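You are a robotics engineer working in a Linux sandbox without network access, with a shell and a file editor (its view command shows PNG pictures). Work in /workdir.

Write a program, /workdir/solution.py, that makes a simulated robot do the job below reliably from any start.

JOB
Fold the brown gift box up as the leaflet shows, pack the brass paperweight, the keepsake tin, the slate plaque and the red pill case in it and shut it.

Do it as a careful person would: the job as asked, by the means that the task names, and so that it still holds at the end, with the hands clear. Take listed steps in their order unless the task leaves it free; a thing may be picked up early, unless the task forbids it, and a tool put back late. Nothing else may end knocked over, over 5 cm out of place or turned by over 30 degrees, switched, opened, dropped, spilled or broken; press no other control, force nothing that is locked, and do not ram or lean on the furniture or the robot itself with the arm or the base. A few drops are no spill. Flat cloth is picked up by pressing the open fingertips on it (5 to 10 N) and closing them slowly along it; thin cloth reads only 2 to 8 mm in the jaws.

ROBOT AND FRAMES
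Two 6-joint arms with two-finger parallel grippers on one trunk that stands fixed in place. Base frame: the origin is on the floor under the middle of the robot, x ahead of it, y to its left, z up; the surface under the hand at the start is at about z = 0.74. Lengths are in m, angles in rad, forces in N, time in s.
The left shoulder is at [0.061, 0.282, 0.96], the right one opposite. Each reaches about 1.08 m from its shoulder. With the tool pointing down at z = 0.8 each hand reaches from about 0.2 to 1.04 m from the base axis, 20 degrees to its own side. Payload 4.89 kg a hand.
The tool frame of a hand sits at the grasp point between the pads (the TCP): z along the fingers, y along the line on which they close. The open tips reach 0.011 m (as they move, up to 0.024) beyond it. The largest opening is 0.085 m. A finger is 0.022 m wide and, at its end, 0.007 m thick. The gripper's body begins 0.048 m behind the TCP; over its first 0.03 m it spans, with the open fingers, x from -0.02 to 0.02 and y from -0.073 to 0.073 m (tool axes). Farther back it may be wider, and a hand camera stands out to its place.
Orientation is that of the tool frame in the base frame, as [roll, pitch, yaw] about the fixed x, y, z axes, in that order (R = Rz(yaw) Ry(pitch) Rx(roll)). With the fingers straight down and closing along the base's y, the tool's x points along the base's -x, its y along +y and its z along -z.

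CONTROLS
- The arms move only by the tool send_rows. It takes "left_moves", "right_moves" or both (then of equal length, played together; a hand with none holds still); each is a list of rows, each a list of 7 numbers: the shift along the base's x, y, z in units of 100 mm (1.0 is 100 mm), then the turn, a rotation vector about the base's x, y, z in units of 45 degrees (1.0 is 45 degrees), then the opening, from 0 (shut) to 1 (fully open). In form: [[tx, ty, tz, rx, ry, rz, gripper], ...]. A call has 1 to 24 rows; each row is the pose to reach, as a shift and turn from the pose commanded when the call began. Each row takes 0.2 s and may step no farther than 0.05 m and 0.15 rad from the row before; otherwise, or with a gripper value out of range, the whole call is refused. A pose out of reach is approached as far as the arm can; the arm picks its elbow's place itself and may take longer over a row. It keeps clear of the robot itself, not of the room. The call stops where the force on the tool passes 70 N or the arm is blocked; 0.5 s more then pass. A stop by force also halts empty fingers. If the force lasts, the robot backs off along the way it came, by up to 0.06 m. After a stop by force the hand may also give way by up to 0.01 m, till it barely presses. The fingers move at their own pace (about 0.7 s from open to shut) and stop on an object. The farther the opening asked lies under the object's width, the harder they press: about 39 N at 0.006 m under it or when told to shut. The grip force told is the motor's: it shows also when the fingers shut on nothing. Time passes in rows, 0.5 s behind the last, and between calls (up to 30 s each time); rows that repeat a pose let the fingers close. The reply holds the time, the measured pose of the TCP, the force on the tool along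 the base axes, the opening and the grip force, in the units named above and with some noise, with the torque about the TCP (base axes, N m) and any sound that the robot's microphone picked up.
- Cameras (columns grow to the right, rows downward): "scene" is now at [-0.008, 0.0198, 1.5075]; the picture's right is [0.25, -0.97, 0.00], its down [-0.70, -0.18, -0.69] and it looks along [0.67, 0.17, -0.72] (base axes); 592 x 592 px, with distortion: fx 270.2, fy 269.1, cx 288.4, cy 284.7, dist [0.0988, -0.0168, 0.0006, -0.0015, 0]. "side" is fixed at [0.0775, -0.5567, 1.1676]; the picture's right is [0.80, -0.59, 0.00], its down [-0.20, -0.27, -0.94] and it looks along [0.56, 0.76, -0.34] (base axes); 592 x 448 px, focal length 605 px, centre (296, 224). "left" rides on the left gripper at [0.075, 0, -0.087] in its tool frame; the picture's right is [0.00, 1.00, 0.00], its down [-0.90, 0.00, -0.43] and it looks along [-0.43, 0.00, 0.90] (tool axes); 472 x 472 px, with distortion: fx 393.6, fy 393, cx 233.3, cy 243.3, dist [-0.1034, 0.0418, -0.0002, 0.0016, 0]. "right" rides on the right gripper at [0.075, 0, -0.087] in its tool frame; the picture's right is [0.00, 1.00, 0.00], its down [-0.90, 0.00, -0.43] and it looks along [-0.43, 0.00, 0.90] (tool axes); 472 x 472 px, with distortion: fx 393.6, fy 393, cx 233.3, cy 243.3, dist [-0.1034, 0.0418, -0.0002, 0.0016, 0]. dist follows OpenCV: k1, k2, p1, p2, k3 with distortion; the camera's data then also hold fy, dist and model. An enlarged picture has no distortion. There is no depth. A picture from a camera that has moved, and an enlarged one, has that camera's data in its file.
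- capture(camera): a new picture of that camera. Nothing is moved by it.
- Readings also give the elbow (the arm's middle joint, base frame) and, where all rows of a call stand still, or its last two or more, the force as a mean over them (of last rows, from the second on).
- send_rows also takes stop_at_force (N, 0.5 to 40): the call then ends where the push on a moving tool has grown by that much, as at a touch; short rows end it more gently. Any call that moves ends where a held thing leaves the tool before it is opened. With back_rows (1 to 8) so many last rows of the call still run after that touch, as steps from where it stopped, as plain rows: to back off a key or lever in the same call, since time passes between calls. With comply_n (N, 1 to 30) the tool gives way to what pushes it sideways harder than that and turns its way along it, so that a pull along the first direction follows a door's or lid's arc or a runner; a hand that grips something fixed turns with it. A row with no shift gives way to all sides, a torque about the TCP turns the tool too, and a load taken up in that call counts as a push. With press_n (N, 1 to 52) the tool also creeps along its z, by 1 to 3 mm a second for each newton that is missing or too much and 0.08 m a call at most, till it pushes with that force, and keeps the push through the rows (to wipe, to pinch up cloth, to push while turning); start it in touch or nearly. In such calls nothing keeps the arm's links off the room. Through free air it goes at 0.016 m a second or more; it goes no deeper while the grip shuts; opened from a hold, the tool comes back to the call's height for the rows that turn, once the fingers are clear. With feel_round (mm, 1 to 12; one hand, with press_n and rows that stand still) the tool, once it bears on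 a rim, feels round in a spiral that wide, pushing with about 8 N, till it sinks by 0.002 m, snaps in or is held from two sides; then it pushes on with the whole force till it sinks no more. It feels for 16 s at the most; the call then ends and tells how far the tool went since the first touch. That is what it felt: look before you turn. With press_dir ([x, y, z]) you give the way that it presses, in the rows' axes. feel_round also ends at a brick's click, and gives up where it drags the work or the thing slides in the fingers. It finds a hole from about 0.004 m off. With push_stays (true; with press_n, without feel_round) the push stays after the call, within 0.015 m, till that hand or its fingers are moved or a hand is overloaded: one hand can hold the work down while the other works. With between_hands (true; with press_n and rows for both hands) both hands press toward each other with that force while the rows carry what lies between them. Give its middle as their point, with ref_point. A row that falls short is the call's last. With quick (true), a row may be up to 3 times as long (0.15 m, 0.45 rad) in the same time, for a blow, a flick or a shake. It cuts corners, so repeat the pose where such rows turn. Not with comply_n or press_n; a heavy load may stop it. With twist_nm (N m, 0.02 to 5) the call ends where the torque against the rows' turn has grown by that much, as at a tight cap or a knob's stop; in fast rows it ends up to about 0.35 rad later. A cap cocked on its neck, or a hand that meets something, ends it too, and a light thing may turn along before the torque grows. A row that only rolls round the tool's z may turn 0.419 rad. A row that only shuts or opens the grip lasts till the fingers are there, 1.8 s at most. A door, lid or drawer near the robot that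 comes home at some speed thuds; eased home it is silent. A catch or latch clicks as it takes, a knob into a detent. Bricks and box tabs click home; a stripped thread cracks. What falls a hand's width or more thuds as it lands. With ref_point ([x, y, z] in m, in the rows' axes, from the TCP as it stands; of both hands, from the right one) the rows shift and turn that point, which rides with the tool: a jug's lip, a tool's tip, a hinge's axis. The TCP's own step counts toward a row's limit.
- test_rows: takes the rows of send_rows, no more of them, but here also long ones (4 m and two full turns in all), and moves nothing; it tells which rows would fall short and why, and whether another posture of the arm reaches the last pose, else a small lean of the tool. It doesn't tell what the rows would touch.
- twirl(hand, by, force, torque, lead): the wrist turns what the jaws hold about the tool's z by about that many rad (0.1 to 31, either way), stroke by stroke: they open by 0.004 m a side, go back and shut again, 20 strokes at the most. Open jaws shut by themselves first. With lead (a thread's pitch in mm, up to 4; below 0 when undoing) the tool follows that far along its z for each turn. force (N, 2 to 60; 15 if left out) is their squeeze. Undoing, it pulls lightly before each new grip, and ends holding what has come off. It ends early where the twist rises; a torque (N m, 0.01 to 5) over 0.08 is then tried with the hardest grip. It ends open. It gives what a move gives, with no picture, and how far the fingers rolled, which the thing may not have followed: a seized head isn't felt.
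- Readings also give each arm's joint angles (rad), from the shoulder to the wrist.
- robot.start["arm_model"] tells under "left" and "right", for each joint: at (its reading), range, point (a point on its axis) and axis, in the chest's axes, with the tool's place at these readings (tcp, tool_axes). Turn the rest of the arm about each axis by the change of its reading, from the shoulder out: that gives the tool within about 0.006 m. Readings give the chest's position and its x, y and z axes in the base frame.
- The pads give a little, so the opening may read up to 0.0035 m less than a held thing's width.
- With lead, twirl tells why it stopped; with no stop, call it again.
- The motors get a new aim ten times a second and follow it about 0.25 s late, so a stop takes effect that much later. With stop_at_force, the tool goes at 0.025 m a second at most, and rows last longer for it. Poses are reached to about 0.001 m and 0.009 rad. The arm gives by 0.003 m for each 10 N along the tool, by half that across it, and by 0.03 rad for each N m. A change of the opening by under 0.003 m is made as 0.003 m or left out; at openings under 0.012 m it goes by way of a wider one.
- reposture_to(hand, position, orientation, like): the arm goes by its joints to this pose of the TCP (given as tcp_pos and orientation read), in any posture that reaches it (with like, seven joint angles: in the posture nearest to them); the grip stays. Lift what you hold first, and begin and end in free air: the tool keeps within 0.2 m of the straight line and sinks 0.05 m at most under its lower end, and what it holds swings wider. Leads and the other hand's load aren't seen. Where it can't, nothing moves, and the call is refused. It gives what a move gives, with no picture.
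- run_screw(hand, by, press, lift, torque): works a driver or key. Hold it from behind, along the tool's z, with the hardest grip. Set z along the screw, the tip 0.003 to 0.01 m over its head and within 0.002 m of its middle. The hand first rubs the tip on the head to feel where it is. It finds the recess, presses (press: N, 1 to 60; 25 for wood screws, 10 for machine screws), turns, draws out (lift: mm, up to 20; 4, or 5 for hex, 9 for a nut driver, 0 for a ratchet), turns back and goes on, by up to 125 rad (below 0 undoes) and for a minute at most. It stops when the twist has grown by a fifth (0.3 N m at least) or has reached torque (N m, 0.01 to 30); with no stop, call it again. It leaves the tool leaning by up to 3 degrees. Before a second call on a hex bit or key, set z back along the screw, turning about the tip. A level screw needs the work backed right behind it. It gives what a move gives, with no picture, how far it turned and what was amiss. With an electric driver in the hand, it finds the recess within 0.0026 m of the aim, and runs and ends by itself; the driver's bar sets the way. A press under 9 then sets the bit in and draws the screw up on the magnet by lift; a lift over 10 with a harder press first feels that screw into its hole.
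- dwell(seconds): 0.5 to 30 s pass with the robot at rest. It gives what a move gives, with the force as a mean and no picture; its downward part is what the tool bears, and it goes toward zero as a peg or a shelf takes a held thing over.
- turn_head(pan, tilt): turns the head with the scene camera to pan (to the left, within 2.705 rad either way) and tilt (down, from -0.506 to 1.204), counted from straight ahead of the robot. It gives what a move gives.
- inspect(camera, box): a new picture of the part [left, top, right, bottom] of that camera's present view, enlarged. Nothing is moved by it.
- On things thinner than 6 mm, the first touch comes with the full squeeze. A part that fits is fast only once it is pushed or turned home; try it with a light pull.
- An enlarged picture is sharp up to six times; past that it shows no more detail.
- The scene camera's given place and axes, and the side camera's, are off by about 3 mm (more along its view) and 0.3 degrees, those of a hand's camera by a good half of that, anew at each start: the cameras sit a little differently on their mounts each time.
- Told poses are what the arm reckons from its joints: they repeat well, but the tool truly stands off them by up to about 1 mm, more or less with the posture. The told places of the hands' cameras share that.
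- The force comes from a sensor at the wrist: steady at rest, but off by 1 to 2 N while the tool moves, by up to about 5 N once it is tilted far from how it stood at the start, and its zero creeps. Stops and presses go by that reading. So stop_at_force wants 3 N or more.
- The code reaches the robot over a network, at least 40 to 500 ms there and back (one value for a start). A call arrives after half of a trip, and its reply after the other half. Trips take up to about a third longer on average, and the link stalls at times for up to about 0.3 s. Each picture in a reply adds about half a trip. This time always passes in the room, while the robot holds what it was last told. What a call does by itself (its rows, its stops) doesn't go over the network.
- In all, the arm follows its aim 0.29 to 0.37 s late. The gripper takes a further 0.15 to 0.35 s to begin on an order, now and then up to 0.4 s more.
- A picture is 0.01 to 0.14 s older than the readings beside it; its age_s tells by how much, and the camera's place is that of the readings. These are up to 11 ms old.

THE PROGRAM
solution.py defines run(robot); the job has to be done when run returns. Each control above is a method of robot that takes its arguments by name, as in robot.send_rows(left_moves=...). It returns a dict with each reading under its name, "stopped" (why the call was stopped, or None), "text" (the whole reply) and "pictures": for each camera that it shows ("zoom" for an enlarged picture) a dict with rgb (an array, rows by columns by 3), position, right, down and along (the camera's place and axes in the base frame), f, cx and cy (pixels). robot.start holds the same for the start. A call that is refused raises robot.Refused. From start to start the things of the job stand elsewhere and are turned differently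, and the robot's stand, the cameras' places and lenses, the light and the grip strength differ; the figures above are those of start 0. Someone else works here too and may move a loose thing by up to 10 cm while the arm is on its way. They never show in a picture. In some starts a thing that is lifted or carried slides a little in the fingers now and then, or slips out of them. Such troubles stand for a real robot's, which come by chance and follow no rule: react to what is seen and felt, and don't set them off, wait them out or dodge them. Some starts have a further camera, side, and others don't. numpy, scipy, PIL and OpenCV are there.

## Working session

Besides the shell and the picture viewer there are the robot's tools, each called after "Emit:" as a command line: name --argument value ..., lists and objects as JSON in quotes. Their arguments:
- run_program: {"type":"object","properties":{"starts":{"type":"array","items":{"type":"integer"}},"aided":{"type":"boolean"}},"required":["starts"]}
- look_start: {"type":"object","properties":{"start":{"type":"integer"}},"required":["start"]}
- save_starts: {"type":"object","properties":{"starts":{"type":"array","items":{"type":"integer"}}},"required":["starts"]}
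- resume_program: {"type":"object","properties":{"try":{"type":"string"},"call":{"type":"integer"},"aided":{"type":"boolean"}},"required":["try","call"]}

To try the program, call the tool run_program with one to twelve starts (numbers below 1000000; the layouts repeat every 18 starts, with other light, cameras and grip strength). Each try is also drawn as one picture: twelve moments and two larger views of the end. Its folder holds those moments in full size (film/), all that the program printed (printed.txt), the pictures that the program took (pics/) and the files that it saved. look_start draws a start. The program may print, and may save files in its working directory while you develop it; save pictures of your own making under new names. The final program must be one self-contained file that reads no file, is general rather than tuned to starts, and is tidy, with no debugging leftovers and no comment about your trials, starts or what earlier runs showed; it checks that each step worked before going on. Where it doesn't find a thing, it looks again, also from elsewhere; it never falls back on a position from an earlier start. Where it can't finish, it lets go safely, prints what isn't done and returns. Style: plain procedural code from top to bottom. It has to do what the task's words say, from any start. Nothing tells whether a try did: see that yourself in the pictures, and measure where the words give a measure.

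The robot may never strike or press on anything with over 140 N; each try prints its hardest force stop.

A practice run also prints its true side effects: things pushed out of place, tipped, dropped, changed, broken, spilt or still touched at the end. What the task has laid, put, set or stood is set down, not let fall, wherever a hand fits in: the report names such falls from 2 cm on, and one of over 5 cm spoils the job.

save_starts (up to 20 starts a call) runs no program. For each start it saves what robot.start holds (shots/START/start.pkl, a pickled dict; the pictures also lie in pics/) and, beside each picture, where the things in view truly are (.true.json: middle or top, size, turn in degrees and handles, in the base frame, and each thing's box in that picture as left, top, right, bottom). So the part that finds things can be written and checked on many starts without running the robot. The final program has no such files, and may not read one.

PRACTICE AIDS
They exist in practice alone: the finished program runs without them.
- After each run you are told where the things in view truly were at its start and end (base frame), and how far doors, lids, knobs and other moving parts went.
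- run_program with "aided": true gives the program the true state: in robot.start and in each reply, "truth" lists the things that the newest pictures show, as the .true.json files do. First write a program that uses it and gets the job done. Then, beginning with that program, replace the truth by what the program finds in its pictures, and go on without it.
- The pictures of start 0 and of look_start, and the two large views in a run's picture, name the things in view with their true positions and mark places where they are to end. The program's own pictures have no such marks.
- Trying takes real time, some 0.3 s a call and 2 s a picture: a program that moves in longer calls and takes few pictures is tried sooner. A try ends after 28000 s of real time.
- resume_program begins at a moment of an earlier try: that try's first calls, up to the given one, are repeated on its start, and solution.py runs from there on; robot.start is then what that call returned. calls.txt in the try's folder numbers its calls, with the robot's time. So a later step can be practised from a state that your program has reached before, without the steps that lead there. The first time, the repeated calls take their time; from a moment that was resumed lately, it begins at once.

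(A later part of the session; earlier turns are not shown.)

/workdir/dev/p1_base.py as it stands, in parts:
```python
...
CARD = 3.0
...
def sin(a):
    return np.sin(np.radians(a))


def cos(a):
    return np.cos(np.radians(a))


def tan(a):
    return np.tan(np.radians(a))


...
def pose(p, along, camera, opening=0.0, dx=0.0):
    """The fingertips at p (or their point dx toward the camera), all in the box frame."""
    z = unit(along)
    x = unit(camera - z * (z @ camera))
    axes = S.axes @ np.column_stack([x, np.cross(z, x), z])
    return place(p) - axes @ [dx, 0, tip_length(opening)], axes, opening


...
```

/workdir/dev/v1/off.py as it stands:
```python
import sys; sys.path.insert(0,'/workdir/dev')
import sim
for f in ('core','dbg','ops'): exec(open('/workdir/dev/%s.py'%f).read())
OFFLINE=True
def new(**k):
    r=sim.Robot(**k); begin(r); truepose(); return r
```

```bash
cd /workdir; cat dev/p3_prep.py; cat dev/dbg2.py; cat dev/sum.py
```

```text
# ---------------------------------------------------------------- handling the gifts

def reaches(s, xy, spare=0):
    return norm(xy - SHOULDER[s]) < REACH - spare


def radius(name):
    length, width, _, _ = GIFTS[name]
    return length / 2 if length == width else np.hypot(length, width) / 2


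def in_box(xy):
    return bool(np.all(np.abs((xy - S.origin[:2]) @ S.axes[:2, :2]) < [86, 76]))


def choose_grip(s, name, lean):
    """Oblong gifts are taken by their ends, round ones where the fingers have most room.

    A hand that has to lean does so toward its shoulder, and takes whichever faces allow that.
    """
    length, width, _, _ = GIFTS[name]
    xy, yaw = S.gifts[name]
    natural = np.degrees(np.arctan2(*(SHOULDER[s] - xy)[::-1])) if lean else -s * 100
    leeway = 90 if lean else 180

    def room(azimuth):
        fingers = [xy + k * (length / 2 + 14) * np.array([sin(azimuth), -cos(azimuth)]) for k in (1, -1)]
        free = [norm(f - p) - radius(other) for f in fingers for other, (p, _) in S.gifts.items() if other != name]
        if S.built and in_box(xy):
            free += [np.min([70, 55] - np.abs((f - S.origin[:2]) @ S.axes[:2, :2])) + 12 for f in fingers]
        return min([30] + free) - abs(azimuth - natural) / 100

    turns = [yaw + 90 - natural] if length > width else range(0, 180, 10)
    azimuth = max((natural + wrapped(turn, leeway) for turn in turns), key=room)
    span = length if abs(wrapped(yaw + 90 - azimuth, 180)) < 45 else width
    return SimpleNamespace(azimuth=azimuth, lean=lean, span=span)


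def gripping(grip, xy, z, spare):
    """The hand in that grip with its fingertips z over the table point xy, and opened by spare more than the gift."""
    axes = yawed(grip.azimuth) @ rotation([0, np.radians(grip.lean), 0]) @ np.diag([1.0, -1, -1])
    tips = np.array([*xy, TABLE + z]) + yawed(grip.azimuth) @ [-10, 0, 11] * sin(grip.lean)
    return tips - axes[:, 2] * tip_length(grip.span), axes, grip.span + spare


def holds(s, grip):
    return abs(gap(s) - grip.span + 1) < 4.5


def release(s, opening):
    move({s: [opened(S.aim[s], opening)]})
    move({s: [raised(s, 110)]})
    S.carrier = None


def pick_up(s, name):
    """Looks at the gift from close by and grips it. Gives the grip, or None if it has no hold."""
    xy, yaw = S.gifts[name]
    floor = CARD if S.built and in_box(xy) else 0
    grip, spare = choose_grip(s, name, 0 if reaches(s, xy) else 35), 10 if floor else 16
    look, height_on_way = gripping(grip, xy, 107, spare), 200 if S.built else 130
    move({s: [raised(s, height_on_way), over(look, height_on_way), look]})
    view = hand_view(s, xy, 110, 0.7, floor + GIFTS[name][2])
    match, xy, yaw = match_gift(view, name, norm(view.xy - xy) < 25, yaw + np.arange(-12, 13, 2))
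    if match < 0.58:
        return None
    xy = xy - yawed(grip.azimuth)[:2, :2] @ S.hand_error[s]
    S.gifts[name] = xy, yaw
    grip = choose_grip(s, name, grip.lean)
    move({s: [gripping(grip, xy, z, spare) for z in ((77, 67) if floor else (34, 26))]})
    if not move({s: [gripping(grip, xy, floor + 4, spare)]}, stop_at_force=8):
        move({s: [shifted(S.aim[s], [0, 0, 2])]})
    move({s: [opened(S.aim[s], grip.span - 8)]})
    if not holds(s, grip):
        return release(s, grip.span + spare)
    S.carrier = s
    return grip


def carry(s, grip, *stations):
    """Takes the gripped gift through the stations, each a place and a height. Lets go if it is lost on the way."""
    poses = [gripping(grip, xy, z, -8) for xy, z in stations]
    if move({s: [over(S.aim[s], poses[0][0][2] - TABLE)] + poses}) and holds(s, grip):
        return True
    release(s, grip.span + 6)
    return False


def set_down(s, grip, xy, height, floor):
    """Carries the gripped gift to xy at that height, and lowers it till it stands on the floor given."""
    if not carry(s, grip, (xy, height), (xy, floor + 24)):
        return False
    low = shifted(S.aim[s], [0, 0, -22])
    move({s: [low]}, stop_at_force=5)
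    stands = holds(s, grip) and measured(s)[0][2] < low[0][2] + 10
    release(s, grip.span + 6)
    return stands


def needed_room(view):
    """The cells that the blank sweeps on its way to the work place, and those that the hands need there."""
    start, turn = place(MIDDLE)[:2], wrapped(WORK_YAW - S.yaw)
    via = TURNING_PLACE if abs(turn) > 12 else start
    stations = [(start + (via - start) * t, S.yaw) for t in np.linspace(0, 1, 10)]
    stations += [(via, S.yaw + turn * t) for t in np.linspace(0, 1, 30)]
    solids = [c for xy, yaw in stations for c in box_solids(xy - (yawed(yaw) @ MIDDLE)[:2], yaw, {})]
    hands = prism([(165, -215), (165, 335), (-165, 335), (-165, -215)], 1) @ yawed(WORK_YAW).T
    solids += [hands + [*xy, TABLE] for xy in (BODY_PLACE, LID_PLACE)]
    return grown(view, silhouette(view, solids), 15)


def set_aside(view, name, taken):
    """Puts the gift on the nearest spot of bare table outside the taken cells."""
    xy, _ = S.gifts[name]
    s = 1 if reaches(1, xy) or xy[1] < 0 else -1
    free = bare_table(view)
    for p, _ in S.gifts.values():
        free |= norm(view.xy - p) < 55
    free = cv2.morphologyEx(free.astype(np.uint8), cv2.MORPH_CLOSE, np.ones((9, 9))) & silhouette(view, [S.table])
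    free = ~grown(view, free == 0, radius(name)) & ~grown(view, taken, radius(name) + 4)
    free &= reaches(1, view.xy, 25) & reaches(s, view.xy) & (view.xy[..., 0] > 330) & (view.xy[..., 1] < S.origin[1])
    for other, (p, _) in S.gifts.items():
        if other != name:
            free &= norm(view.xy - p) > radius(name) + radius(other) + 24
    if not free.any():
        return False
    goal = view.xy[free][np.argmin(norm(view.xy[free] - xy))]
    grip = pick_up(s, name)
    done = grip is not None and set_down(s, grip, goal, 30, 0)
    if done:
        S.gifts[name] = goal, S.gifts[name][1]
    if s < 0 or not done:
        stand_back(s)
    return done


def make_room():
    """Sets aside the gifts that lie in the way or beyond the right hand's reach."""
    placed = {}
    for _ in range(7):
        view = find_gifts()
        for name in placed.keys() & S.gifts.keys():
            if norm(placed[name][0] - S.gifts[name][0]) < 20:
                S.gifts[name] = placed[name]
        taken = needed_room(view)
        hindering = [name for name, (xy, _) in S.gifts.items()
                     if norm(view.xy[taken] - xy).min() < radius(name) - 6 or not reaches(1, xy)]
        if not hindering:
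            return len(S.gifts) == len(GIFTS)
        for name in sorted(hindering, key=lambda name: (reaches(1, S.gifts[name][0]), S.gifts[name][0][1])):
            if not set_aside(view, name, taken):
                break
            placed[name] = S.gifts[name]
    return False


def put_in(name):
    """Brings the gift round the raised lid, looks once more where the box is, and sets it at its place there."""
    length, width, _, slot = GIFTS[name]
    u, v = (S.gifts[name][0] - S.origin[:2]) @ S.axes[:2, :2]
    grip = pick_up(1, name)
    if grip is None:
        return False
    if u > 130 or v > 130:
        if not carry(1, grip, (place((max(u, 200), v, 0))[:2], 30), (place((200, min(v, 0), 0))[:2], 30)):
            return False
        track_box('back wall')
    goal, grip.azimuth = place((*slot, 0))[:2], S.yaw - (90 if length == width else 0)
    if not set_down(1, grip, goal, 74, CARD):
        return False
    S.gifts[name] = goal, S.yaw + 90
    S.packed.add(name)
    return True


def pack():
    """Packs the gifts; one that is lost on the way is sought and taken again."""
    for _ in range(12):
        view = find_gifts()
        track_box('back wall')
        S.packed = {name for name in S.packed if name not in S.gifts or in_box(S.gifts[name][0])}
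        left = [name for name in GIFTS if name in S.gifts and name not in S.packed]
        if not left:
            break
        for name in sorted(left, key=lambda name: not in_box(S.gifts[name][0])):
            if not reaches(1, S.gifts[name][0]):
                set_aside(view, name, needed_room(view))
                break
            if not put_in(name):
                break
    return all(name in S.packed or name in S.gifts and in_box(S.gifts[name][0]) for name in GIFTS)


# ---------------------------------------------------------------- laying the blank straight

def on_card(p):
    """Whether a fingertip at p lies well inside the flat blank."""
    return all(any(cv2.pointPolygonTest(np.float32(outline), (p[0] + 24 * cos(a), p[1] + 24 * sin(a)), True) > -2
                   for _, _, _, outline in PANELS.values()) for a in range(0, 360, 30))


def slide_blank(goal, turn):
    """Presses the flat blank and slides its middle to goal: with one hand, or with two where it is to turn."""
    start, yaw = place(MIDDLE)[:2], S.yaw
    line = np.array([cos(-90 - turn / 2 - yaw), sin(-90 - turn / 2 - yaw), 0])
    if turn:
        spots = {s: next(MIDDLE + s * r * line for r in range(150, 0, -5) if on_card(MIDDLE + s * r * line)) for s in HAND}
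    else:
        spots = {-1 if start[1] > 0 else 1: MIDDLE + 25 * unit([*(goal - start), 0]) @ S.axes}
    paths = {s: [] for s in spots}
    for t in np.linspace(0, 1, 2 + int(max(abs(turn) / 6, norm(goal - start) / 15))):
        set_box(start + (goal - start) * t - (yawed(yaw + turn * t) @ MIDDLE)[:2], yaw + turn * t)
        for s, p in spots.items():
            paths[s].append(pose((p[0], p[1], CARD), DOWN - s * line * (0.27 if turn else 0.1), s * line, dx=11))
    move({s: [raised(s, 70), over(path[0], 70), shifted(path[0], [0, 0, 4])] for s, path in paths.items()})
    move({s: [pressing(path[0], 11)] for s, path in paths.items()}, step=4)
    move({s: [pressing(q, 11) for q in path] + [pressing(path[-1], 11), over(path[-1], 40), over(path[-1], 90)]
          for s, path in paths.items()})
    set_box(start + (goal - start) * 0.9 - (yawed(yaw + turn * 0.8) @ MIDDLE)[:2], yaw + turn * 0.8)


def lay_straight():
    """Slides the blank to where it can turn, and turns its lid away from the robot."""
    for _ in range(14):
        turn = wrapped(WORK_YAW - S.yaw)
        goal = TURNING_PLACE if abs(turn) > 12 else BODY_PLACE + (yawed(WORK_YAW) @ MIDDLE)[:2]
        off = norm(goal - place(MIDDLE)[:2])
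        if abs(turn) < 4 and off < 12:
            return True
        if off > 75:
            park(*HAND)
            slide_blank(goal, 0)
        else:
            slide_blank(goal, np.clip(turn * 1.2 + 0.01, -58, 58))
        if off > 75:
            park(*HAND)
        if fit_box(head_view(place(MIDDLE), 330)) < 0.7 and not find_blank():
            return False
    return False


# ================= debug layer (not part of the final program)
import sys, json, pickle, base64, time
np.set_printoptions(suppress=True,precision=1,linewidth=200)
SHORT={'front wall':'F','wall top':'T','inner wall':'I','back wall':'B','right side':'RS','left side':'LS','right front ear':'rf','left front ear':'lf','right back ear':'rb','left back ear':'lb','lid':'L','lid flap':'FL','right lid wing':'rw','left lid wing':'lw'}
MINE={'lid flap':'flap','right lid wing':'right wing','left lid wing':'left wing'}
D=SimpleNamespace(calls=0,A={},T={},fresh={},off=False,quiet=False)
def log(*a):
    s=' '.join(map(str,a))
    if D.off: print(s)
    else: open('log.txt','a').write(s+'\n')
def true_box():
    T=D.fresh; a=[]; b=[]
    if 'box' not in T: return None
    G=dict(RS=(86.5,0),LS=(-86.5,0),F=(0,-76.5),B=(0,76.5)) if T['box']['tilt']<=3 else dict(B=(0,76.5),L=(0,128.3),FL=(0,270),rw=(82,199),lw=(-82,199))
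    for k,n in SHORT.items():
        if k in T and n in G: a.append(G[n]); b.append(np.array(T[k]['pivot'][:2])*1e3)
    if T['box']['tilt']<=3: a.append([0,0]); b.append(np.array(T['box']['centre'][:2])*1e3)
    if not a: return None
    a=np.array(a); b=np.array(b); am=a.mean(0); bm=b.mean(0); H=(a-am).T@(b-bm)
    yaw=np.degrees(np.arctan2(H[0,1]-H[1,0],H[0,0]+H[1,1])) if len(a)>3 else T['box']['yaw']
    return bm-yawed(yaw)[:2,:2]@am,yaw
def caller():
    f=sys._getframe(2); names=[]
    while f and len(names)<1:
        if f.f_code.co_name not in ('move','wait','<lambda>','call','head_view','hand_view','<dictcomp>','<listcomp>','track_box','work','both'): names.append('%s:%d'%(f.f_code.co_name,f.f_lineno-f.f_code.co_firstlineno))
        f=f.f_back
    return names[0]
def save_state():
    if D.off: return
    st={k:v for k,v in vars(S).items() if k not in ('robot','reply','picture')}
    if 'lens' in st: st['lens']={k:(np.zeros(v.shape[:2]+(0,)) if k=='rgb' else v) for k,v in st['lens'].items() if k!='truth'}
    pickle.dump((D.calls,st),open('state.pkl','ab'))
class Spy:
    def __init__(s,r): s.r=r; s.start=r.start; s.Refused=r.Refused
    def __getattr__(s,name):
        def call(**k):
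            save_state(); r=getattr(s.r,name)(**k); D.calls+=1
            if r.get('truth') is not None:
                D.fresh={x['name'].replace('brown gift box ','').replace('brown gift box','box'):x for x in r['truth']}; D.T.update(D.fresh)
            if name in ('send_rows','dwell'):
                ch=[]
                for key,n in SHORT.items():
                    if key in D.fresh and abs(D.fresh[key]['now']-D.A.get(n,0))>1.9: D.A[n]=D.fresh[key]['now']; ch.append('%s=%.0f'%(n,D.A[n]))
                tb=true_box()
                if tb is not None and (not hasattr(D,'tb') or norm(tb[0]-D.tb[0])>1.6 or abs(wrapped(tb[1]-D.tb[1]))>1): D.tb=tb; ch.append('@%.0f,%.0f,%.0f'%(*tb[0],tb[1]))
                tl=D.fresh.get('box',{}).get('tilt',0)
                if 'box' in D.fresh and abs(tl-D.A.get('tilt',0))>2.5: D.A['tilt']=tl; ch.append('tilt%d'%tl)
                if caller()[:4] in ('pick','carr','lock','crea'): ch.append('g%.0f/%.0f'%(r['left_opening']*1e3,r['right_opening']*1e3))
                ax=getattr(S,'axes',np.eye(3)); f=[h[0].upper()+'%.0f,%.0f,%.0f'%tuple(ax.T@r[h+'_ft_force']) for h in ('left','right') if norm(r[h+'_ft_force'])>2.5]
                snd=[l.strip() for l in r['text'].split('\n') if l.startswith('heard') or 'out of reach' in l or 'would meet' in l]
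                st=['!!'+str(r['stopped'])[:90]] if r['stopped'] else []
                log('#%d t%.0f %s'%(D.calls,r['clock'],caller()),*ch,*f,*[x[:160] for x in snd],*st,s.r.contacts() if D.off else '')
            return r
        return call
_fit_box=fit_box
def fit_box(view,*loose,**k):
    before=(*S.origin[:2],S.yaw); t=time.process_time(); a=_fit_box(view,*loose,**k); tb=true_box()
    e='err %s %.1f'%(S.axes[:2,:2].T@(S.origin[:2]-tb[0]),wrapped(S.yaw-tb[1])) if tb else ''
    inv={MINE.get(k,k):k for k in SHORT}; inv['floor']='back wall'
    log('  fit#%d %.1f,%.1f,%.1f moved %s a=%.2f'%(D.calls,*S.origin[:2],S.yaw,np.array([*S.origin[:2],S.yaw])-before,a),e,*['%s=%.0f(%s)'%(SHORT[inv[n]],S.bends[n],D.fresh.get(inv[n],{}).get('now')) for n in loose])
    if not D.off: open('fits.txt','a').write(json.dumps(dict(call=D.calls,before=before,loose=loose,bends=S.bends,warp=S.warp.tolist(),true=tb and [*tb[0],tb[1]],now={MINE.get(k,k):D.fresh[k]['now'] for k in SHORT if k in D.fresh}))+'\n')
    return a
_begin=begin
def begin(robot):
    _begin(Spy(robot))
    if RESUME:
        D.calls,st=pickle.loads(base64.b64decode(RESUME)); vars(S).update(st)
_attempt=attempt
def attempt(step,*a):
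    log('== %s %s #%d'%(step.__name__,a or '',D.calls))
    def w(*a):
        try: r=step(*a)
        except Exception as e: log('  EXC',repr(e)[:150]); raise
        if not r: log('  FAILED')
        return r
    w.__name__=step.__name__
    return _attempt(w,*a)
_match=match_gift
def match_gift(view,name,*a):
    m,xy,yaw=_match(view,name,*a); t=D.fresh.get(name)
    log('  gift#%d %s %.2f'%(D.calls,name.split()[-1],m),xy is not None and xy.round(),*(['err',xy-np.array(t['centre'][:2])*1e3,wrapped(yaw-t['yaw'],180)*(GIFTS[name][0]>GIFTS[name][1]),'z%d'%(t['centre'][2]*1e3-740)] if t and xy is not None else []))
    return m,xy,yaw
"""sum.py NNN: one line per start with the troubles in its log"""
import sys,glob,re
for d in sorted(glob.glob('/workdir/runs/%s_*'%sys.argv[1])):
    out=[];step='';n=0;mx=0
    try: L=open(d+'/log.txt').read().split('\n')
    except OSError: L=[]
    for l in L:
        if l.startswith('=='):
            if n>1: out.append('%s x%d'%(step,n))
            step=''.join(l.split()[1:-1]).replace(',)',')'); n=0
        if 'nudge_up:10' in l: n+=1
        if 'FAILED' in l: out.append(step+' FAILED')
        if 'EXC' in l: out.append(step+l[5:90])
        if 'left the tool' in l and 'lock' not in step: out.append(step+' slip@'+l.split()[0]+l.split()[2])
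        m=re.match(r'\s+fit#(\d+).*err \[\s*(\S+)\s+(\S+)\s*\]',l)
        if m and step not in('find_blank','lay_straight','calibrate','shut') and max(abs(float(m[2])),abs(float(m[3])))>3.2: out.append('e#%s(%s,%s)'%m.groups())
        for m in re.finditer(r' [LR](-?\d+),(-?\d+),(-?\d+)',l):
            f=sum(int(x)**2 for x in m.groups())**.5
            if f>mx and 'press' not in l: mx=f;at=' '.join(l.split()[0:3:2])
    print(d.split('/')[-1],'max%.0f %s'%(mx,at) if mx else '','|',' | '.join(out)[:700],'||',open(d+'/printed.txt').read().strip()[-150:].replace('\n',' / '))
```

```bash
cd /workdir; for s in 124 134 146; do echo; echo $s; sed -n '/== shut/,$p' runs/053_start$s/log.txt | cut -c1-200; done; cat dev/off.py; ls dev; ls runs | tail -30
```

```text
124
== shut  #308
#309 t642 guide_lid:4 
#310 t643 guide_lid:6 B=46 rw=92 lw=92 L-6,0,-1 R5,0,-0 
#311 t645 guide_lid:8 rb=90 lb=90 L=21 rw=95 @462,59,-90 L-5,0,2 R4,1,-0 
#312 t648 guide_lid:8 L=63 L-4,-1,3 R3,1,1 
#313 t650 guide_lid:14 L=65 rw=88 lw=88 @462,57,-90 
#314 t652 guide_lid:16 
#315 t654 tuck_flap:2 FL=112 
#316 t655 tuck_flap:3 L=79 FL=100 @465,56,-92 R0,-1,3 
#317 t657 tuck_flap:4 FL=95 
#318 t659 shut:11 L=92 FL=90 R0,-1,3 
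#319 t670 shut:12 
#320 t671 shut:13 
#321 t673 shut:14 B=90 
#322 t678 shut:15 
  fit#323 467.0,53.2,-92.6 moved [ 2.5 -6.8 -1.9] a=0.98 err [2.8 1. ] -0.2 L=95(92.1) B=92(90.4)
#324 t680 park:5 
#325 t682 let_go:5 
#326 t683 let_go:6 
#327 t684 park:5 

134
== shut  #287
#288 t672 guide_lid:4 
#289 t674 guide_lid:6 B=44 rw=94 lw=91 L-5,2,-1 R5,-1,0 
#290 t676 guide_lid:8 rb=90 lb=90 L=22 rw=97 @460,62,-90 L-3,3,-0 R4,1,1 
#291 t679 guide_lid:8 L=63 L-3,2,1 R4,-0,1 
#292 t682 guide_lid:14 L=65 rw=88 lw=88 
#293 t683 guide_lid:16 
#294 t686 tuck_flap:2 FL=113 @461,60,-91 
#295 t688 tuck_flap:3 L=78 FL=104 @464,59,-92 R-0,0,4 
#296 t689 tuck_flap:4 FL=95 
#297 t692 shut:11 L=92 R1,0,3 
#298 t702 shut:12 
#299 t704 shut:13 
#300 t706 shut:14 B=90 
#301 t711 shut:15 
  fit#302 466.0,58.8,-92.2 moved [ 2.5 -4.5 -1.3] a=0.96 err [0.3 1.7] -0.0 L=90(92.0) B=90(90.5)
#303 t714 park:5 
#304 t715 let_go:5 
#305 t716 let_go:6 
#306 t718 park:5 

146
== shut  #244
#245 t554 guide_lid:4 
#246 t556 guide_lid:6 B=46 rw=93 lw=91 L-4,1,-0 R7,-0,-1 
#247 t559 guide_lid:8 rb=90 lb=90 L=23 rw=95 @462,61,-91 L-4,1,2 R5,1,-1 
#248 t561 guide_lid:8 L=65 rw=98 R5,-0,0 
#249 t564 guide_lid:14 rw=88 lw=88 
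#250 t565 guide_lid:16 
#251 t567 tuck_flap:2 FL=113 @463,59,-91 L1,-2,-0 
#252 t569 tuck_flap:3 L=79 FL=102 @466,58,-93 R0,1,3 
#253 t571 tuck_flap:4 FL=95 
#254 t573 shut:11 L=92 FL=91 R1,-1,3 
#255 t584 shut:12 
#256 t586 shut:13 
#257 t588 shut:14 B=90 
#258 t593 shut:15 
  fit#259 465.2,60.0,-92.6 moved [-0.2 -2.8 -1.5] a=0.97 err [-1.4 -1.1] 0.1 L=89(91.9) B=91(90.5)
#260 t595 park:5 
#261 t596 let_go:5 
#262 t598 let_go:6 
#263 t599 park:5 
import sys,glob; sys.path.insert(0,'/workdir/dev')
import sim
for f in sorted(glob.glob('/workdir/dev/p[0-9]_*.py'))+['/workdir/dev/dbg2.py']: exec(compile(open(f).read(),f,'exec'))
RESUME=None; D.off=True
def hand_view(*a): pass
def head_view(*a): pass
def fit_box(view,*loose):
    set_box(*true_box()); inv={MINE.get(k,k):k for k in SHORT}; tl=D.fresh['box']['tilt']
    S.bends.update({n:tl if n=='floor' else D.fresh[inv[n]]['now']-(tl if n=='back wall' else 0) for n in loose}); return 1
def pressing(q,push): return shifted(q,np.array([0,0,-.33])*push-[0,0,.5])
def new(**k):
    r=sim.Robot(**k); D.A={}; begin(r); S.bends={}; wait(.5); fit_box(0); return r
arm.py
core.py
dbg.py
dbg2.py
e1.py
e20.py
e21.py
e22.py
e23.py
e24.py
e25.py
e26.py
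e40.py
exp.py
good_042.py
good_049.py
good_052.py
lay.py
lib0.py
mk.py
off.py
ops.py
ops_034.py
p1_base.py
p2_see.py
p3_prep.py
p4_fold.py
p5_run.py
refit.py
sim.py
sum.py
util.py
v1
v2
v3
v4
zooms.py
049_start116
049_start117
049_start118
049_start119
050_start0
050_start21
050_start27
050_start31
051_start116
052_start120
052_start121
052_start122
052_start123
052_start124
052_start125
052_start126
052_start127
052_start128
052_start129
052_start130
052_start131
053_start124
053_start128
053_start134
053_start146
054_start128
055_start128
056_start128
057_start128
058_start128
```

```bash
cd /workdir; cat dev/sim.py; sed -n '/== lower_body/,/== pack/p' runs/053_start146/log.txt; grep -n 'fit#' runs/053_start146/log.txt | tail -8
```

```text
"""Rough offline model (own design aid): blank + two floating grippers, API subset of the robot."""
import numpy as np, mujoco, cv2, arm
from scipy.spatial.transform import Rotation as Rot
LONG={'F':'front wall','B':'back wall','RS':'right side','LS':'left side','T':'wall top','I':'inner wall','rf':'right front ear','lf':'left front ear','rb':'right back ear','lb':'left back ear','L':'lid','FL':'lid flap','rw':'right lid wing','lw':'left lid wing'}
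def rect(a,b,c,d): return [(a,c),(b,c),(b,d),(a,d)]
def mir(P,a,b): return [(a*x,b*y) for x,y in P]
ear=[(88.8,74),(134.5,74),(134.5,112.5),(125,132.5),(88.8,132.5)]
wing=[(82.5,135),(100,146),(114,162),(123.8,181.5),(123.8,247),(82.5,263)]
POLY={None:[rect(-86,86,-68,76),rect(-86,86,-76,-72.3),rect(-29,29,-72.3,-68),rect(65.5,86,-72.3,-68),rect(-86,-65.5,-72.3,-68)],
 'RS':[rect(87,136.3,-73.5,73.5)],'LS':[rect(-136.3,-87,-73.5,73.5)],'rb':[ear],'rf':[mir(ear,1,-1)],'lb':[mir(ear,-1,1)],'lf':[mir(ear,-1,-1)],
 'F':[rect(-87.2,87.2,-128,-77)],'T':[rect(-83,83,-134.7,-128.3)],'I':[[(-82.5,-135.3),(82.5,-135.3),(80.3,-182.3),(-80.3,-182.3)],rect(30.5,64,-185.4,-182.3),rect(-64,-30.5,-185.4,-182.3)],
 'B':[rect(-86,86,77,128)],'L':[rect(-82,82,128.3,270)],'FL':[[(-76.5,270.6),(76.5,270.6),(76.5,295),(65,312.5),(-65,312.5),(-76.5,295)]],'rw':[wing],'lw':[mir(wing,-1,1)]}
HINGE={'RS':(None,(86.5,0),(1,0),148),'LS':(None,(-86.5,0),(-1,0),148),'F':(None,(0,-76.5),(0,-1),173),'B':(None,(0,76.5),(0,1),172),
 'rf':('RS',(112,-73.5),(0,-1),46),'rb':('RS',(112,73.5),(0,1),46),'lf':('LS',(-112,-73.5),(0,-1),46),'lb':('LS',(-112,73.5),(0,1),46),
 'T':('F',(0,-128),(0,-1),166),'I':('T',(0,-135),(0,-1),165),'L':('B',(0,128),(0,1),164),'FL':('L',(0,270.3),(0,1),153),'rw':('L',(82,201),(1,0),128),'lw':('L',(-82,201),(-1,0),128)}
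def fm(a): return ' '.join('%.6g'%x for x in np.ravel(a))
def build(c,yaw,items,mu):
    meshes=[]
    def mesh(V,extra=''):
        n='m%d'%len(meshes); meshes.append('<mesh name="%s" vertex="%s"/>'%(n,fm(np.array(V)*1e-3))); return '<geom type="mesh" mesh="%s" %s/>'%(n,extra)
    def box(lo,hi,extra=''):
        lo=np.array(lo)*1e-3; hi=np.array(hi)*1e-3; return '<geom type="box" pos="%s" size="%s" %s/>'%(fm((lo+hi)/2),fm(abs(hi-lo)/2),extra)
    def panel(n):
        s=''
        for P in POLY[n]:
            a=np.array(P,float)
            if len(P)==4 and len(set(a[:,0]))==2: s+=box([*a.min(0),0],[*a.max(0),3],'class="card"')
            else: s+=mesh([(x,y,z) for x,y in P for z in (0,3)],'class="card"')
        for k,(par,p,e,L) in HINGE.items():
            if par==n: s+='<body name="%s"><joint name="%s" pos="%s" axis="%s" armature="%g" damping="%g" frictionloss="%g"/>%s</body>'%(k,k,fm(np.array([*p,1.5])*1e-3),fm([e[1],-e[0],0]),2e-4*L/148,0.01*L/148,0.02*L/148,panel(k))
        return s
    def hand(h):
        s='<body name="%s"><joint type="free" name="%s"/><inertial pos="0 0 0" mass="2" diaginertia=".02 .02 .02"/>'%(h,h)
        G='class="hand"'
        s+=mesh([(x,y,z) for x,y,z in [(a*18,b*22,-63) for a in(-1,1) for b in(-1,1)]+[(a*30,b*38,-85) for a in(-1,1) for b in(-1,1)]+[(a*33,b*33,-140) for a in(-1,1) for b in(-1,1)]],G)
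        s+='<geom type="cylinder" pos="0 0 -.22" size=".042 .08" %s/>'%G+box([30,-15,-120],[60,15,-100],G)+'<geom type="box" pos=".08 0 -.099" euler="0 -25 0" size=".022 .022 .013" %s/>'%G
        for k,sg in (('a',1),('b',-1)):
            f=lambda V:[(x,sg*y,z-138.2) for x,y,z in V]
            sx=lambda V:[(a*x,y,z) for x,y,z in V for a in(-1,1)]
            s+='<body><joint name="%s%s" pos="%s" axis="%d 0 0" armature=".005" damping=".3"/>'%(h,k,fm(np.array([0,sg*13.2,60.9-138.2])*1e-3),sg)
            s+=mesh(f(sx([(19.5,8,64),(19.5,17,56),(19.5,46,109.5),(19.5,55,108),(19.5,55,101)])),G+' density="500"')
            s+='<body><joint name="%s%s2" pos="%s" axis="%d 0 0" armature=".002" damping=".02"/>'%(h,k,fm(np.array([0,sg*50.2,104.9-138.2])*1e-3),sg)
            s+=box(*f([(-11,42.7,111.9),(11,49.7,149.4)]),G+' density="500"')
            s+=mesh(f(sx([(7,49.7,146.5),(7,55,146.5),(13.5,45,103),(13.5,45,110),(13.5,73,102),(13.5,72,94)])),G+' density="500"')
            s+=mesh(f(sx([(10,62,98),(10,73,98),(10,66,50),(10,56,50)])),G+' density="100"')
            s+='</body></body>'
        return s+'</body>'
    w='<geom type="plane" size="2 2 .1" pos="0 0 .74" friction=".4" contype="1" conaffinity="7"/>'
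    w+='<body name="box" pos="%s" euler="0 0 %g"><freejoint/>%s</body>'%(fm([*c,.74]),np.degrees(yaw),panel(None))
    w+=hand('left')+hand('right')
    for n,(p,sz,ms) in items.items():
        w+='<body name="%s" pos="%s"><freejoint/><geom type="%s" size="%s" mass="%g" friction=".4" contype="2" conaffinity="7"/></body>'%(n,fm(p),'box' if len(sz)==3 else 'cylinder',fm(sz),ms)
    eq=''.join('<joint joint1="%s%s2" joint2="%s%s" polycoef="0 -1 0 0 0" solref=".004 1" solimp=".99 .999 .001"/>'%(h,k,h,k) for h in('left','right') for k in 'ab')
    eq+=''.join('<joint joint1="%sa" joint2="%sb" solref=".004 1" solimp=".99 .999 .001"/>'%(h,h) for h in('left','right'))
    act=''.join('<position joint="%sa" kp="60" forcerange="-4.4 4.4"/>'%h for h in('left','right'))
    return '''<mujoco><option timestep=".001" integrator="implicitfast" cone="elliptic" impratio="10"/>
<default><geom solref=".004 1" solimp=".97 .995 .0005"/><default class="card"><geom density="170" friction=".4" contype="2" conaffinity="7"/></default>
<default class="hand"><geom friction="%g" contype="4" conaffinity="3"/></default></default><asset>%s</asset><worldbody>%s</worldbody><equality>%s</equality><actuator>%s</actuator></mujoco>'''%(mu,''.join(meshes),w,eq,act)
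def gq(g): return np.arctan2(37,44)-np.arcsin((37-42.7*(1-g))/57.5)
class Refused(Exception): pass
class Robot:
    Refused=Refused
    def __init__(s,c=(.53,.1),yaw=-np.pi/2,items={},mu=.6,stiff=1,keep=.6,pre=None,latch=False):
        s.m=m=mujoco.MjModel.from_xml_string(build(c,yaw,items,mu)); s.d=d=mujoco.MjData(m); s.items=items; s.keep=keep
        s.N=list(HINGE); s.j=np.array([m.joint(n).id for n in s.N]); s.qa=m.jnt_qposadr[s.j]; s.len=np.array([HINGE[n][3] for n in s.N])/148*stiff
        s.mx=np.zeros(14); s.creep=np.zeros(14); s.cmd={}; s.g={}; s.t=0; s.F={}; s.hit=set(); s.film=[]; s.fmax=0
        if latch: pre={**dict(F=150,T=150,I=150,RS=149,LS=149,rf=150,lf=150,rb=141,lb=141),**(pre or {})}; s.len*=[12 if n in('F','T','I','RS','LS') else 1 for n in s.N]
        for i,n in enumerate(s.N):
            if pre and n in pre: s.mx[i]=np.radians(pre[n]); s.creep[i]=1; d.qpos[s.qa[i]]=keep*s.mx[i]
        for h,p in (('left',[.56,.29,.98]),('right',[.63,-.2,1.07])):
            a=m.joint(h).qposadr[0]; d.qpos[a:a+3]=p; d.qpos[a+3:a+7]=[0,0,1,0]; s.cmd[h]=(np.array(p),Rot.from_quat([0,1,0,0])); s.g[h]=1; s.F[h]=np.zeros(3)
        s.aim={h:(s.cmd[h][0].copy(),s.cmd[h][1]) for h in s.cmd}; s.gnow=dict(s.g)
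        s.hb={h:m.body(h).id for h in s.cmd}; s.ha={h:m.joint(h).qposadr[0] for h in s.cmd}; s.hv={h:m.joint(h).dofadr[0] for h in s.cmd}
        for h in s.cmd: m.dof_damping[s.hv[h]:s.hv[h]+3]=100; m.dof_damping[s.hv[h]+3:s.hv[h]+6]=1.2
        mujoco.mj_forward(m,d); s.adv(.3); s.start=s.reply()
    def crease(s,dt):
        q=s.d.qpos[s.qa]; s.mx=np.maximum(s.mx,q); y=np.radians(14)
        s.creep+=(1-s.creep)*(1-np.exp(-dt/3.5))*((q>.9*s.mx)&(s.mx>y))
        q0=s.keep*np.maximum(0,s.mx-y*(1-s.creep)); tau=np.interp(s.mx,np.radians([14,40,92,125]),[.28,.28,.2,.15])
        s.m.qpos_spring[s.qa]=q0; s.m.jnt_stiffness[s.j]=s.len*tau/np.maximum(y,s.mx-s.keep*np.maximum(0,s.mx-y))
    def adv(s,T,goal=None,stop=None):
        m,d=s.m,s.d; n=int(round(T/.005)); goal=goal or s.aim; tr={}
        for h in s.cmd:
            p0,R0=s.aim[h]; p1,R1=goal[h]; t=np.arange(1,n+1)[:,None]/n
            tr[h]=(p0+(p1-p0)*t,(Rot.from_rotvec((R1*R0.inv()).as_rotvec()*t)*R0).as_quat()[:,[3,0,1,2]])
        e=np.zeros(3); w=np.zeros(3)
        for i in range(n):
            for k,h in enumerate(s.cmd):
                a=s.ha[h]; F=(tr[h][0][i]-d.qpos[a:a+3])*[2600,2600,3000]; mujoco.mju_subQuat(e,tr[h][1][i],d.qpos[a+3:a+7]); mujoco.mju_rotVecQuat(w,e,d.qpos[a+3:a+7])
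                s.F[h]=-F+100*d.qvel[s.hv[h]:s.hv[h]+3]; d.xfrc_applied[s.hb[h],:3]=F+[0,0,9.81*m.body_subtreemass[s.hb[h]]]; d.xfrc_applied[s.hb[h],3:]=w*33
                s.gnow[h]+=np.clip(s.g[h]-s.gnow[h],-.007,.007); d.ctrl[k]=gq(s.gnow[h])
            if i%4==0: s.crease(.02)
            mujoco.mj_step(m,d,5); s.t+=.005
            if i%8==0:
                f=max(np.linalg.norm(s.F[h]) for h in s.cmd); s.fmax=max(s.fmax,f)
                if f>70 or (stop and any(np.linalg.norm(s.F[h]-stop[1][h])>stop[0] for h in stop[1])):
                    s.aim={h:(tr[h][0][i],Rot.from_quat(tr[h][1][i][[1,2,3,0]])) for h in s.cmd}; return 'limit' if f>70 else 'as much as was asked'
        s.aim=dict(goal)
    def reply(s,stopped=None):
        d=s.d; r={'stopped':stopped,'text':'','clock':s.t,'pictures':{}}
        for h in s.cmd:
            r[h+'_tcp_pos']=d.xpos[s.hb[h]].copy(); r[h+'_orientation']=Rot.from_matrix(d.xmat[s.hb[h]].reshape(3,3)).as_euler('xyz'); r[h+'_ft_force']=np.round(s.F[h],1)
            q=d.joint(h+'a').qpos[0]; r[h+'_opening']=2e-3*(57.5*np.sin(np.arctan2(37,44)-q)+5.7); r[h+'_finger_force']=0
        R=d.body('box').xmat.reshape(3,3)
        T=[dict(name='brown gift box',centre=list(d.body('box').xpos+R[:,2]*.0015),yaw=np.degrees(np.arctan2(R[1,0],R[0,0])),tilt=round(np.degrees(np.arccos(min(1,R[2,2])))))]
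        T+=[dict(name='brown gift box '+LONG[n],now=np.degrees(d.qpos[s.qa[i]]),pivot=list(d.xanchor[s.j[i]])) for i,n in enumerate(s.N)]
        T+=[dict(name=n,centre=list(d.body(n).xpos),yaw=0) for n in s.items]
        r['truth']=T; return r
    def send_rows(s,left_moves=None,right_moves=None,stop_at_force=None,**kw):
        rows={h:v for h,v in (('left',left_moves),('right',right_moves)) if v}; st=None; f0={h:s.F[h].copy() for h in rows}
        for i in range(len(next(iter(rows.values())))):
            goal=dict(s.aim); T=.2
            for h,v in rows.items():
                r=np.array(v[i]); goal[h]=(s.cmd[h][0]+r[:3]*.1,Rot.from_rotvec(r[3:6]*np.pi/4)*s.cmd[h][1]); dist=np.linalg.norm(goal[h][0]-s.aim[h][0])
                assert dist<.0501 and (goal[h][1]*s.aim[h][1].inv()).magnitude()<.42
                if dist<1e-6: T=max(T,abs(r[6]-s.gnow[h])*.72)
                s.g[h]=r[6]
                if stop_at_force: T=max(T,dist/.025)
            st=s.adv(T,goal,stop_at_force and (stop_at_force,f0)); s.clear()
            if st: break
        if kw.get('press_n'):
            h=next(iter(rows))
            for i in range(40):
                e=kw['press_n']-s.F[h][2]
                if abs(e)<.7 and i>3: break
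                goal=dict(s.aim); goal[h]=(s.aim[h][0]+[0,0,-np.clip(e*.25,-3,3)*1e-3],s.aim[h][1]); s.adv(.12,goal); s.adv(.05)
        if st=='limit': s.aim={h:(s.d.xpos[s.hb[h]].copy(),s.aim[h][1]) for h in s.cmd}
        s.cmd=dict(s.aim); s.adv(.3); s.crease(.6); return s.reply(st)
    def clear(s):
        m=s.m; G={h:[g for g in range(m.ngeom) if m.body_rootid[m.geom_bodyid[g]]==s.hb[h]] for h in s.hb}
        d=min(mujoco.mj_geomDistance(m,s.d,a,b,.06,None) or 1 for a in G['left'] for b in G['right'])*1e3; s.near=min(getattr(s,'near',60),d)
        if not hasattr(s,'arms'): s.arms={h:arm.Arm(h) for h in s.hb}; s.w={}
        for h,a in s.arms.items():
            e=a.ik(s.aim[h][0],s.aim[h][1].as_matrix())
            if e>1: s.w['REACH_'+h[0]]=max(s.w.get('REACH_'+h[0],0),e)
            if a.q[2]<.45: s.w['ELBOW_'+h[0]]=min(s.w.get('ELBOW_'+h[0],99),np.degrees(a.q[2]))
            if abs(a.q[5])>2.9: s.w['J6_'+h[0]]=np.degrees(a.q[5])
            if abs(np.sin(a.q[4]))<.3: s.w['SING_'+h[0]]=np.degrees(a.q[4])
            sp=a.spheres(); low=(sp[:,2]-sp[:,3]-.74).min()*1e3
            if low<90: s.w['LOW_'+h[0]]=min(s.w.get('LOW_'+h[0],999),low)
        g=arm.gap(*s.arms.values())
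        if g<60: s.w['ARM']=min(s.w.get('ARM',99),g)
    def dwell(s,seconds): s.crease(seconds); s.adv(.2); return s.reply()
    def capture(s,camera): r=s.reply(); r['pictures']={camera:None}; return r
    def contacts(s):
        out={}; f=np.zeros(6)
        for i,c in enumerate(s.d.contact):
            n=[s.m.body(s.m.geom_bodyid[g]).name or 'f.'+s.m.body(s.m.body_rootid[s.m.geom_bodyid[g]]).name[0]+str(g-s.m.body_geomadr[s.m.geom_bodyid[g]] if s.m.body_geomnum[s.m.geom_bodyid[g]]>1 else 'L') for g in c.geom]
            if 'world' in n and not any(x.startswith(('f.','left','right')) for x in n): continue
            mujoco.mj_contactForce(s.m,s.d,i,f); k='-'.join(sorted(n)); out[k]=out.get(k,0)+f[0]
        n=getattr(s,'near',60); s.near=60; w=getattr(s,'w',{}); s.w={}
        return ' '.join('%s:%.0f'%kv for kv in out.items() if kv[1]>.5)+(' NEAR %.0f'%n if n<35 else '')+''.join(' %s %.0f'%kv for kv in w.items())
    def draw(s,label='',view=(-60,25),at=(0,0,40),scale=1.1,size=(330,260)):
        """z-buffered orthographic sketch; view = azimuth, elevation in the box frame"""
        m,d=s.m,s.d; from scipy.spatial import ConvexHull
        R=d.body('box').xmat.reshape(3,3); B=Rot.from_euler('z',np.arctan2(R[1,0],R[0,0])); az,el=np.radians(view)
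        n=B.apply([np.cos(az)*np.cos(el),np.sin(az)*np.cos(el),np.sin(el)]); rt=B.apply([-np.sin(az),np.cos(az),0]); up=np.cross(n,rt); o=d.body('box').xpos+B.apply(at)*1e-3
        img=np.full((size[1],size[0],3),235,np.uint8); Z=np.full(img.shape[:2],-1e9); Y,X=np.mgrid[:size[1],:size[0]]
        for g in range(1,m.ngeom):
            if m.geom_type[g]==7: i=m.geom_dataid[g]; V=m.mesh_vert[m.mesh_vertadr[i]:m.mesh_vertadr[i]+m.mesh_vertnum[i]]
            elif m.geom_type[g]==6: V=np.array([(a,b,c) for a in(-1,1) for b in(-1,1) for c in(-1,1)])*m.geom_size[g]
            else: V=np.array([(np.cos(a)*m.geom_size[g][0],np.sin(a)*m.geom_size[g][0],c*m.geom_size[g][1]) for a in np.arange(12)*np.pi/6 for c in(-1,1)])
            V=(V@d.geom_xmat[g].reshape(3,3).T+d.geom_xpos[g]-o)*1e3*scale; Q=np.c_[V@rt+size[0]/2,size[1]/2-V@up,V@n]; H=ConvexHull(Q)
            root=m.body(m.body_rootid[m.geom_bodyid[g]]).name; col=np.array({'box':(110,170+(m.geom_bodyid[g]%3)*20,230),'left':(200,130,110),'right':(120,170,120)}.get(root,(80,80,220)))
            for t,e in zip(H.simplices,H.equations):
                if e[2]<.02: continue
                M=np.zeros(Z.shape,np.uint8); cv2.fillConvexPoly(M,np.round(Q[t,:2]*16).astype(np.int32),1,8,4); k=np.nonzero(M)
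                z=np.clip(-(e[0]*k[1]+e[1]*k[0]+e[3])/e[2],Q[t,2].min(),Q[t,2].max()); ok=z>Z[k]; k=(k[0][ok],k[1][ok]); Z[k]=z[ok]; img[k]=col*(.45+.5*abs(e[:3]@[.3,-.6,.74]))
        cv2.putText(img,label,(3,12),0,.42,(0,0,0),1); s.film.append(img); return img
    def sheet(s,path='/tmp/a.png',cols=4):
        f=s.film+[s.film[0]*0]*(-len(s.film)%cols); cv2.imwrite(path,np.vstack([np.hstack(f[i:i+cols]) for i in range(0,len(f),cols)]))
== lower_body  #189
#190 t442 park:5 
#191 t444 lower_body:6 B=34 tilt27 
#192 t450 lower_body:7 @467,61,-91 tilt0 
#193 t453 park:5 
  fit#194 465.0,62.8,-91.1 moved [ 0.   1.8 -0.7] a=0.91 err [-1.4 -2. ] -0.1 B=36(None) B=0(None)
== pack  #194
215:  fit#194 465.0,62.8,-91.1 moved [ 0.   1.8 -0.7] a=0.91 err [-1.4 -2. ] -0.1 B=36(None) B=0(None)
222:  fit#197 465.2,62.8,-91.1 moved [0.2 0.  0. ] a=0.91 err [-1.5 -1.5] -0.1 B=36(None)
229:  fit#204 466.2,62.8,-91.1 moved [1. 0. 0.] a=0.91 err [-1.6 -0.8] -0.4 B=36(36.1)
240:  fit#215 465.2,62.8,-91.1 moved [-1.  0.  0.] a=0.91 err [-1.6 -1.8] -0.4 B=37(36.1)
251:  fit#226 465.5,62.8,-91.1 moved [0.2 0.  0. ] a=0.91 err [-1.6 -1.6] -0.4 B=36(36.1)
262:  fit#237 465.5,62.8,-91.1 moved [0. 0. 0.] a=0.91 err [-1.6 -1.6] -0.4 B=36(36.1)
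272:  fit#244 465.5,62.8,-91.1 moved [0. 0. 0.] a=0.91 err [-1.5 -1.3] -0.1 B=36(None)
288:  fit#259 465.2,60.0,-92.6 moved [-0.2 -2.8 -1.5] a=0.97 err [-1.4 -1.1] 0.1 L=89(91.9) B=91(90.5)
```

```bash
cd /workdir; nproc; cat > /tmp/sens.py <<'EOF'
import sys,itertools,multiprocessing as mp
def one(a):
    (depth,sq),(du,dv,dB),mu=a
    G={}
    exec(open('/workdir/dev/off.py').read(),G)
    G['log']=lambda *a:None
    src='''
def on_wing(s, back, lid, wing, out=0):
    slope, under = back + lid, DEPTH * sin(wing)
    return pose((s * (83.5 + DEPTH * cos(wing) + out - SQ*np.clip((wing-50)/48,0,1)), 76.5 + 51.8 * cos(back) + 112 * cos(slope) - under * sin(slope),
                 CARD / 2 + 51.8 * sin(back) + 112 * sin(slope) + under * cos(slope)),
                (-s * tan(28), 0, -1), (s, 0, 0), dx=-11)
'''
    G['DEPTH']=depth; G['SQ']=sq; exec(src,G)
    import numpy as np
    items={'w':((.466,.06,.7435+.008),(.03,.05,.008),.58)}
    r=G['new'](c=(.466,.06),latch=True,pre=dict(B=60,rw=86,lw=86,FL=151),items=items,mu=mu)
    S=G['S']; S.bends={'back wall':G['D'].fresh['back wall']['now']+dB,'lid':0}
    G['park'](1,-1)
    G['set_box'](S.origin[:2]+S.axes[:2,:2]@[du,dv],S.yaw)
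    fs=[]; mv=G['move']
    def m(p,**k):
        x=mv(p,**k); fs.append(round(float((G['force'](1)-G['force'](-1))@S.axes[:,0]))); return x
    G['move']=m
    ok=G['guide_lid']()
    if ok:
        G['tuck_flap'](); mv({1:[G['on_lid'](50)]},stop_at_force=15); G['wait'](10); mv({1:[G['on_lid'](150)]}); G['wait'](1)
    T=G['D'].fresh; tb=G['true_box']()
    return a,ok,fs[1:4],[round(T[k]['now']) for k in('back wall','lid','right lid wing','left lid wing','lid flap')],round(tb[1])
if __name__=='__main__':
    V=eval(sys.argv[1]); E=eval(sys.argv[2]); MU=eval(sys.argv[3])
    with mp.Pool() as p:
        for x in p.imap(one,list(itertools.product(V,E,MU))): print(*x,flush=True)
EOF
time python3 /tmp/sens.py "[(22,0),(16,2)]" "[(0,0,0),(3,0,0),(0,0,4),(0,0,-4)]" "[.6]"
```

```text
2
((22, 0), (0, 0, 0), 0.6) True [13, 13, 12] [86, 96, 88, 88, 91] -91
((22, 0), (3, 0, 0), 0.6) True [14, 13, 12] [86, 97, 88, 88, 91] -92
((22, 0), (0, 0, 4), 0.6) False [7, 7, 0] [51, 2, 56, 56, 91] -90
((22, 0), (0, 0, -4), 0.6) True [15, 16, 16] [86, 97, 88, 88, 91] -94
((16, 2), (0, 0, 0), 0.6) True [17, 15, 14] [86, 96, 88, 88, 91] -90
((16, 2), (3, 0, 0), 0.6) True [17, 14, 12] [86, 97, 88, 88, 91] -91
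((16, 2), (0, 0, 4), 0.6) True [11, 10, 9] [86, 97, 88, 88, 91] -90
((16, 2), (0, 0, -4), 0.6) True [22, 21, 21] [86, 97, 88, 88, 91] -95
real	0m16.730s
user	0m28.338s
sys	0m0.112s
```

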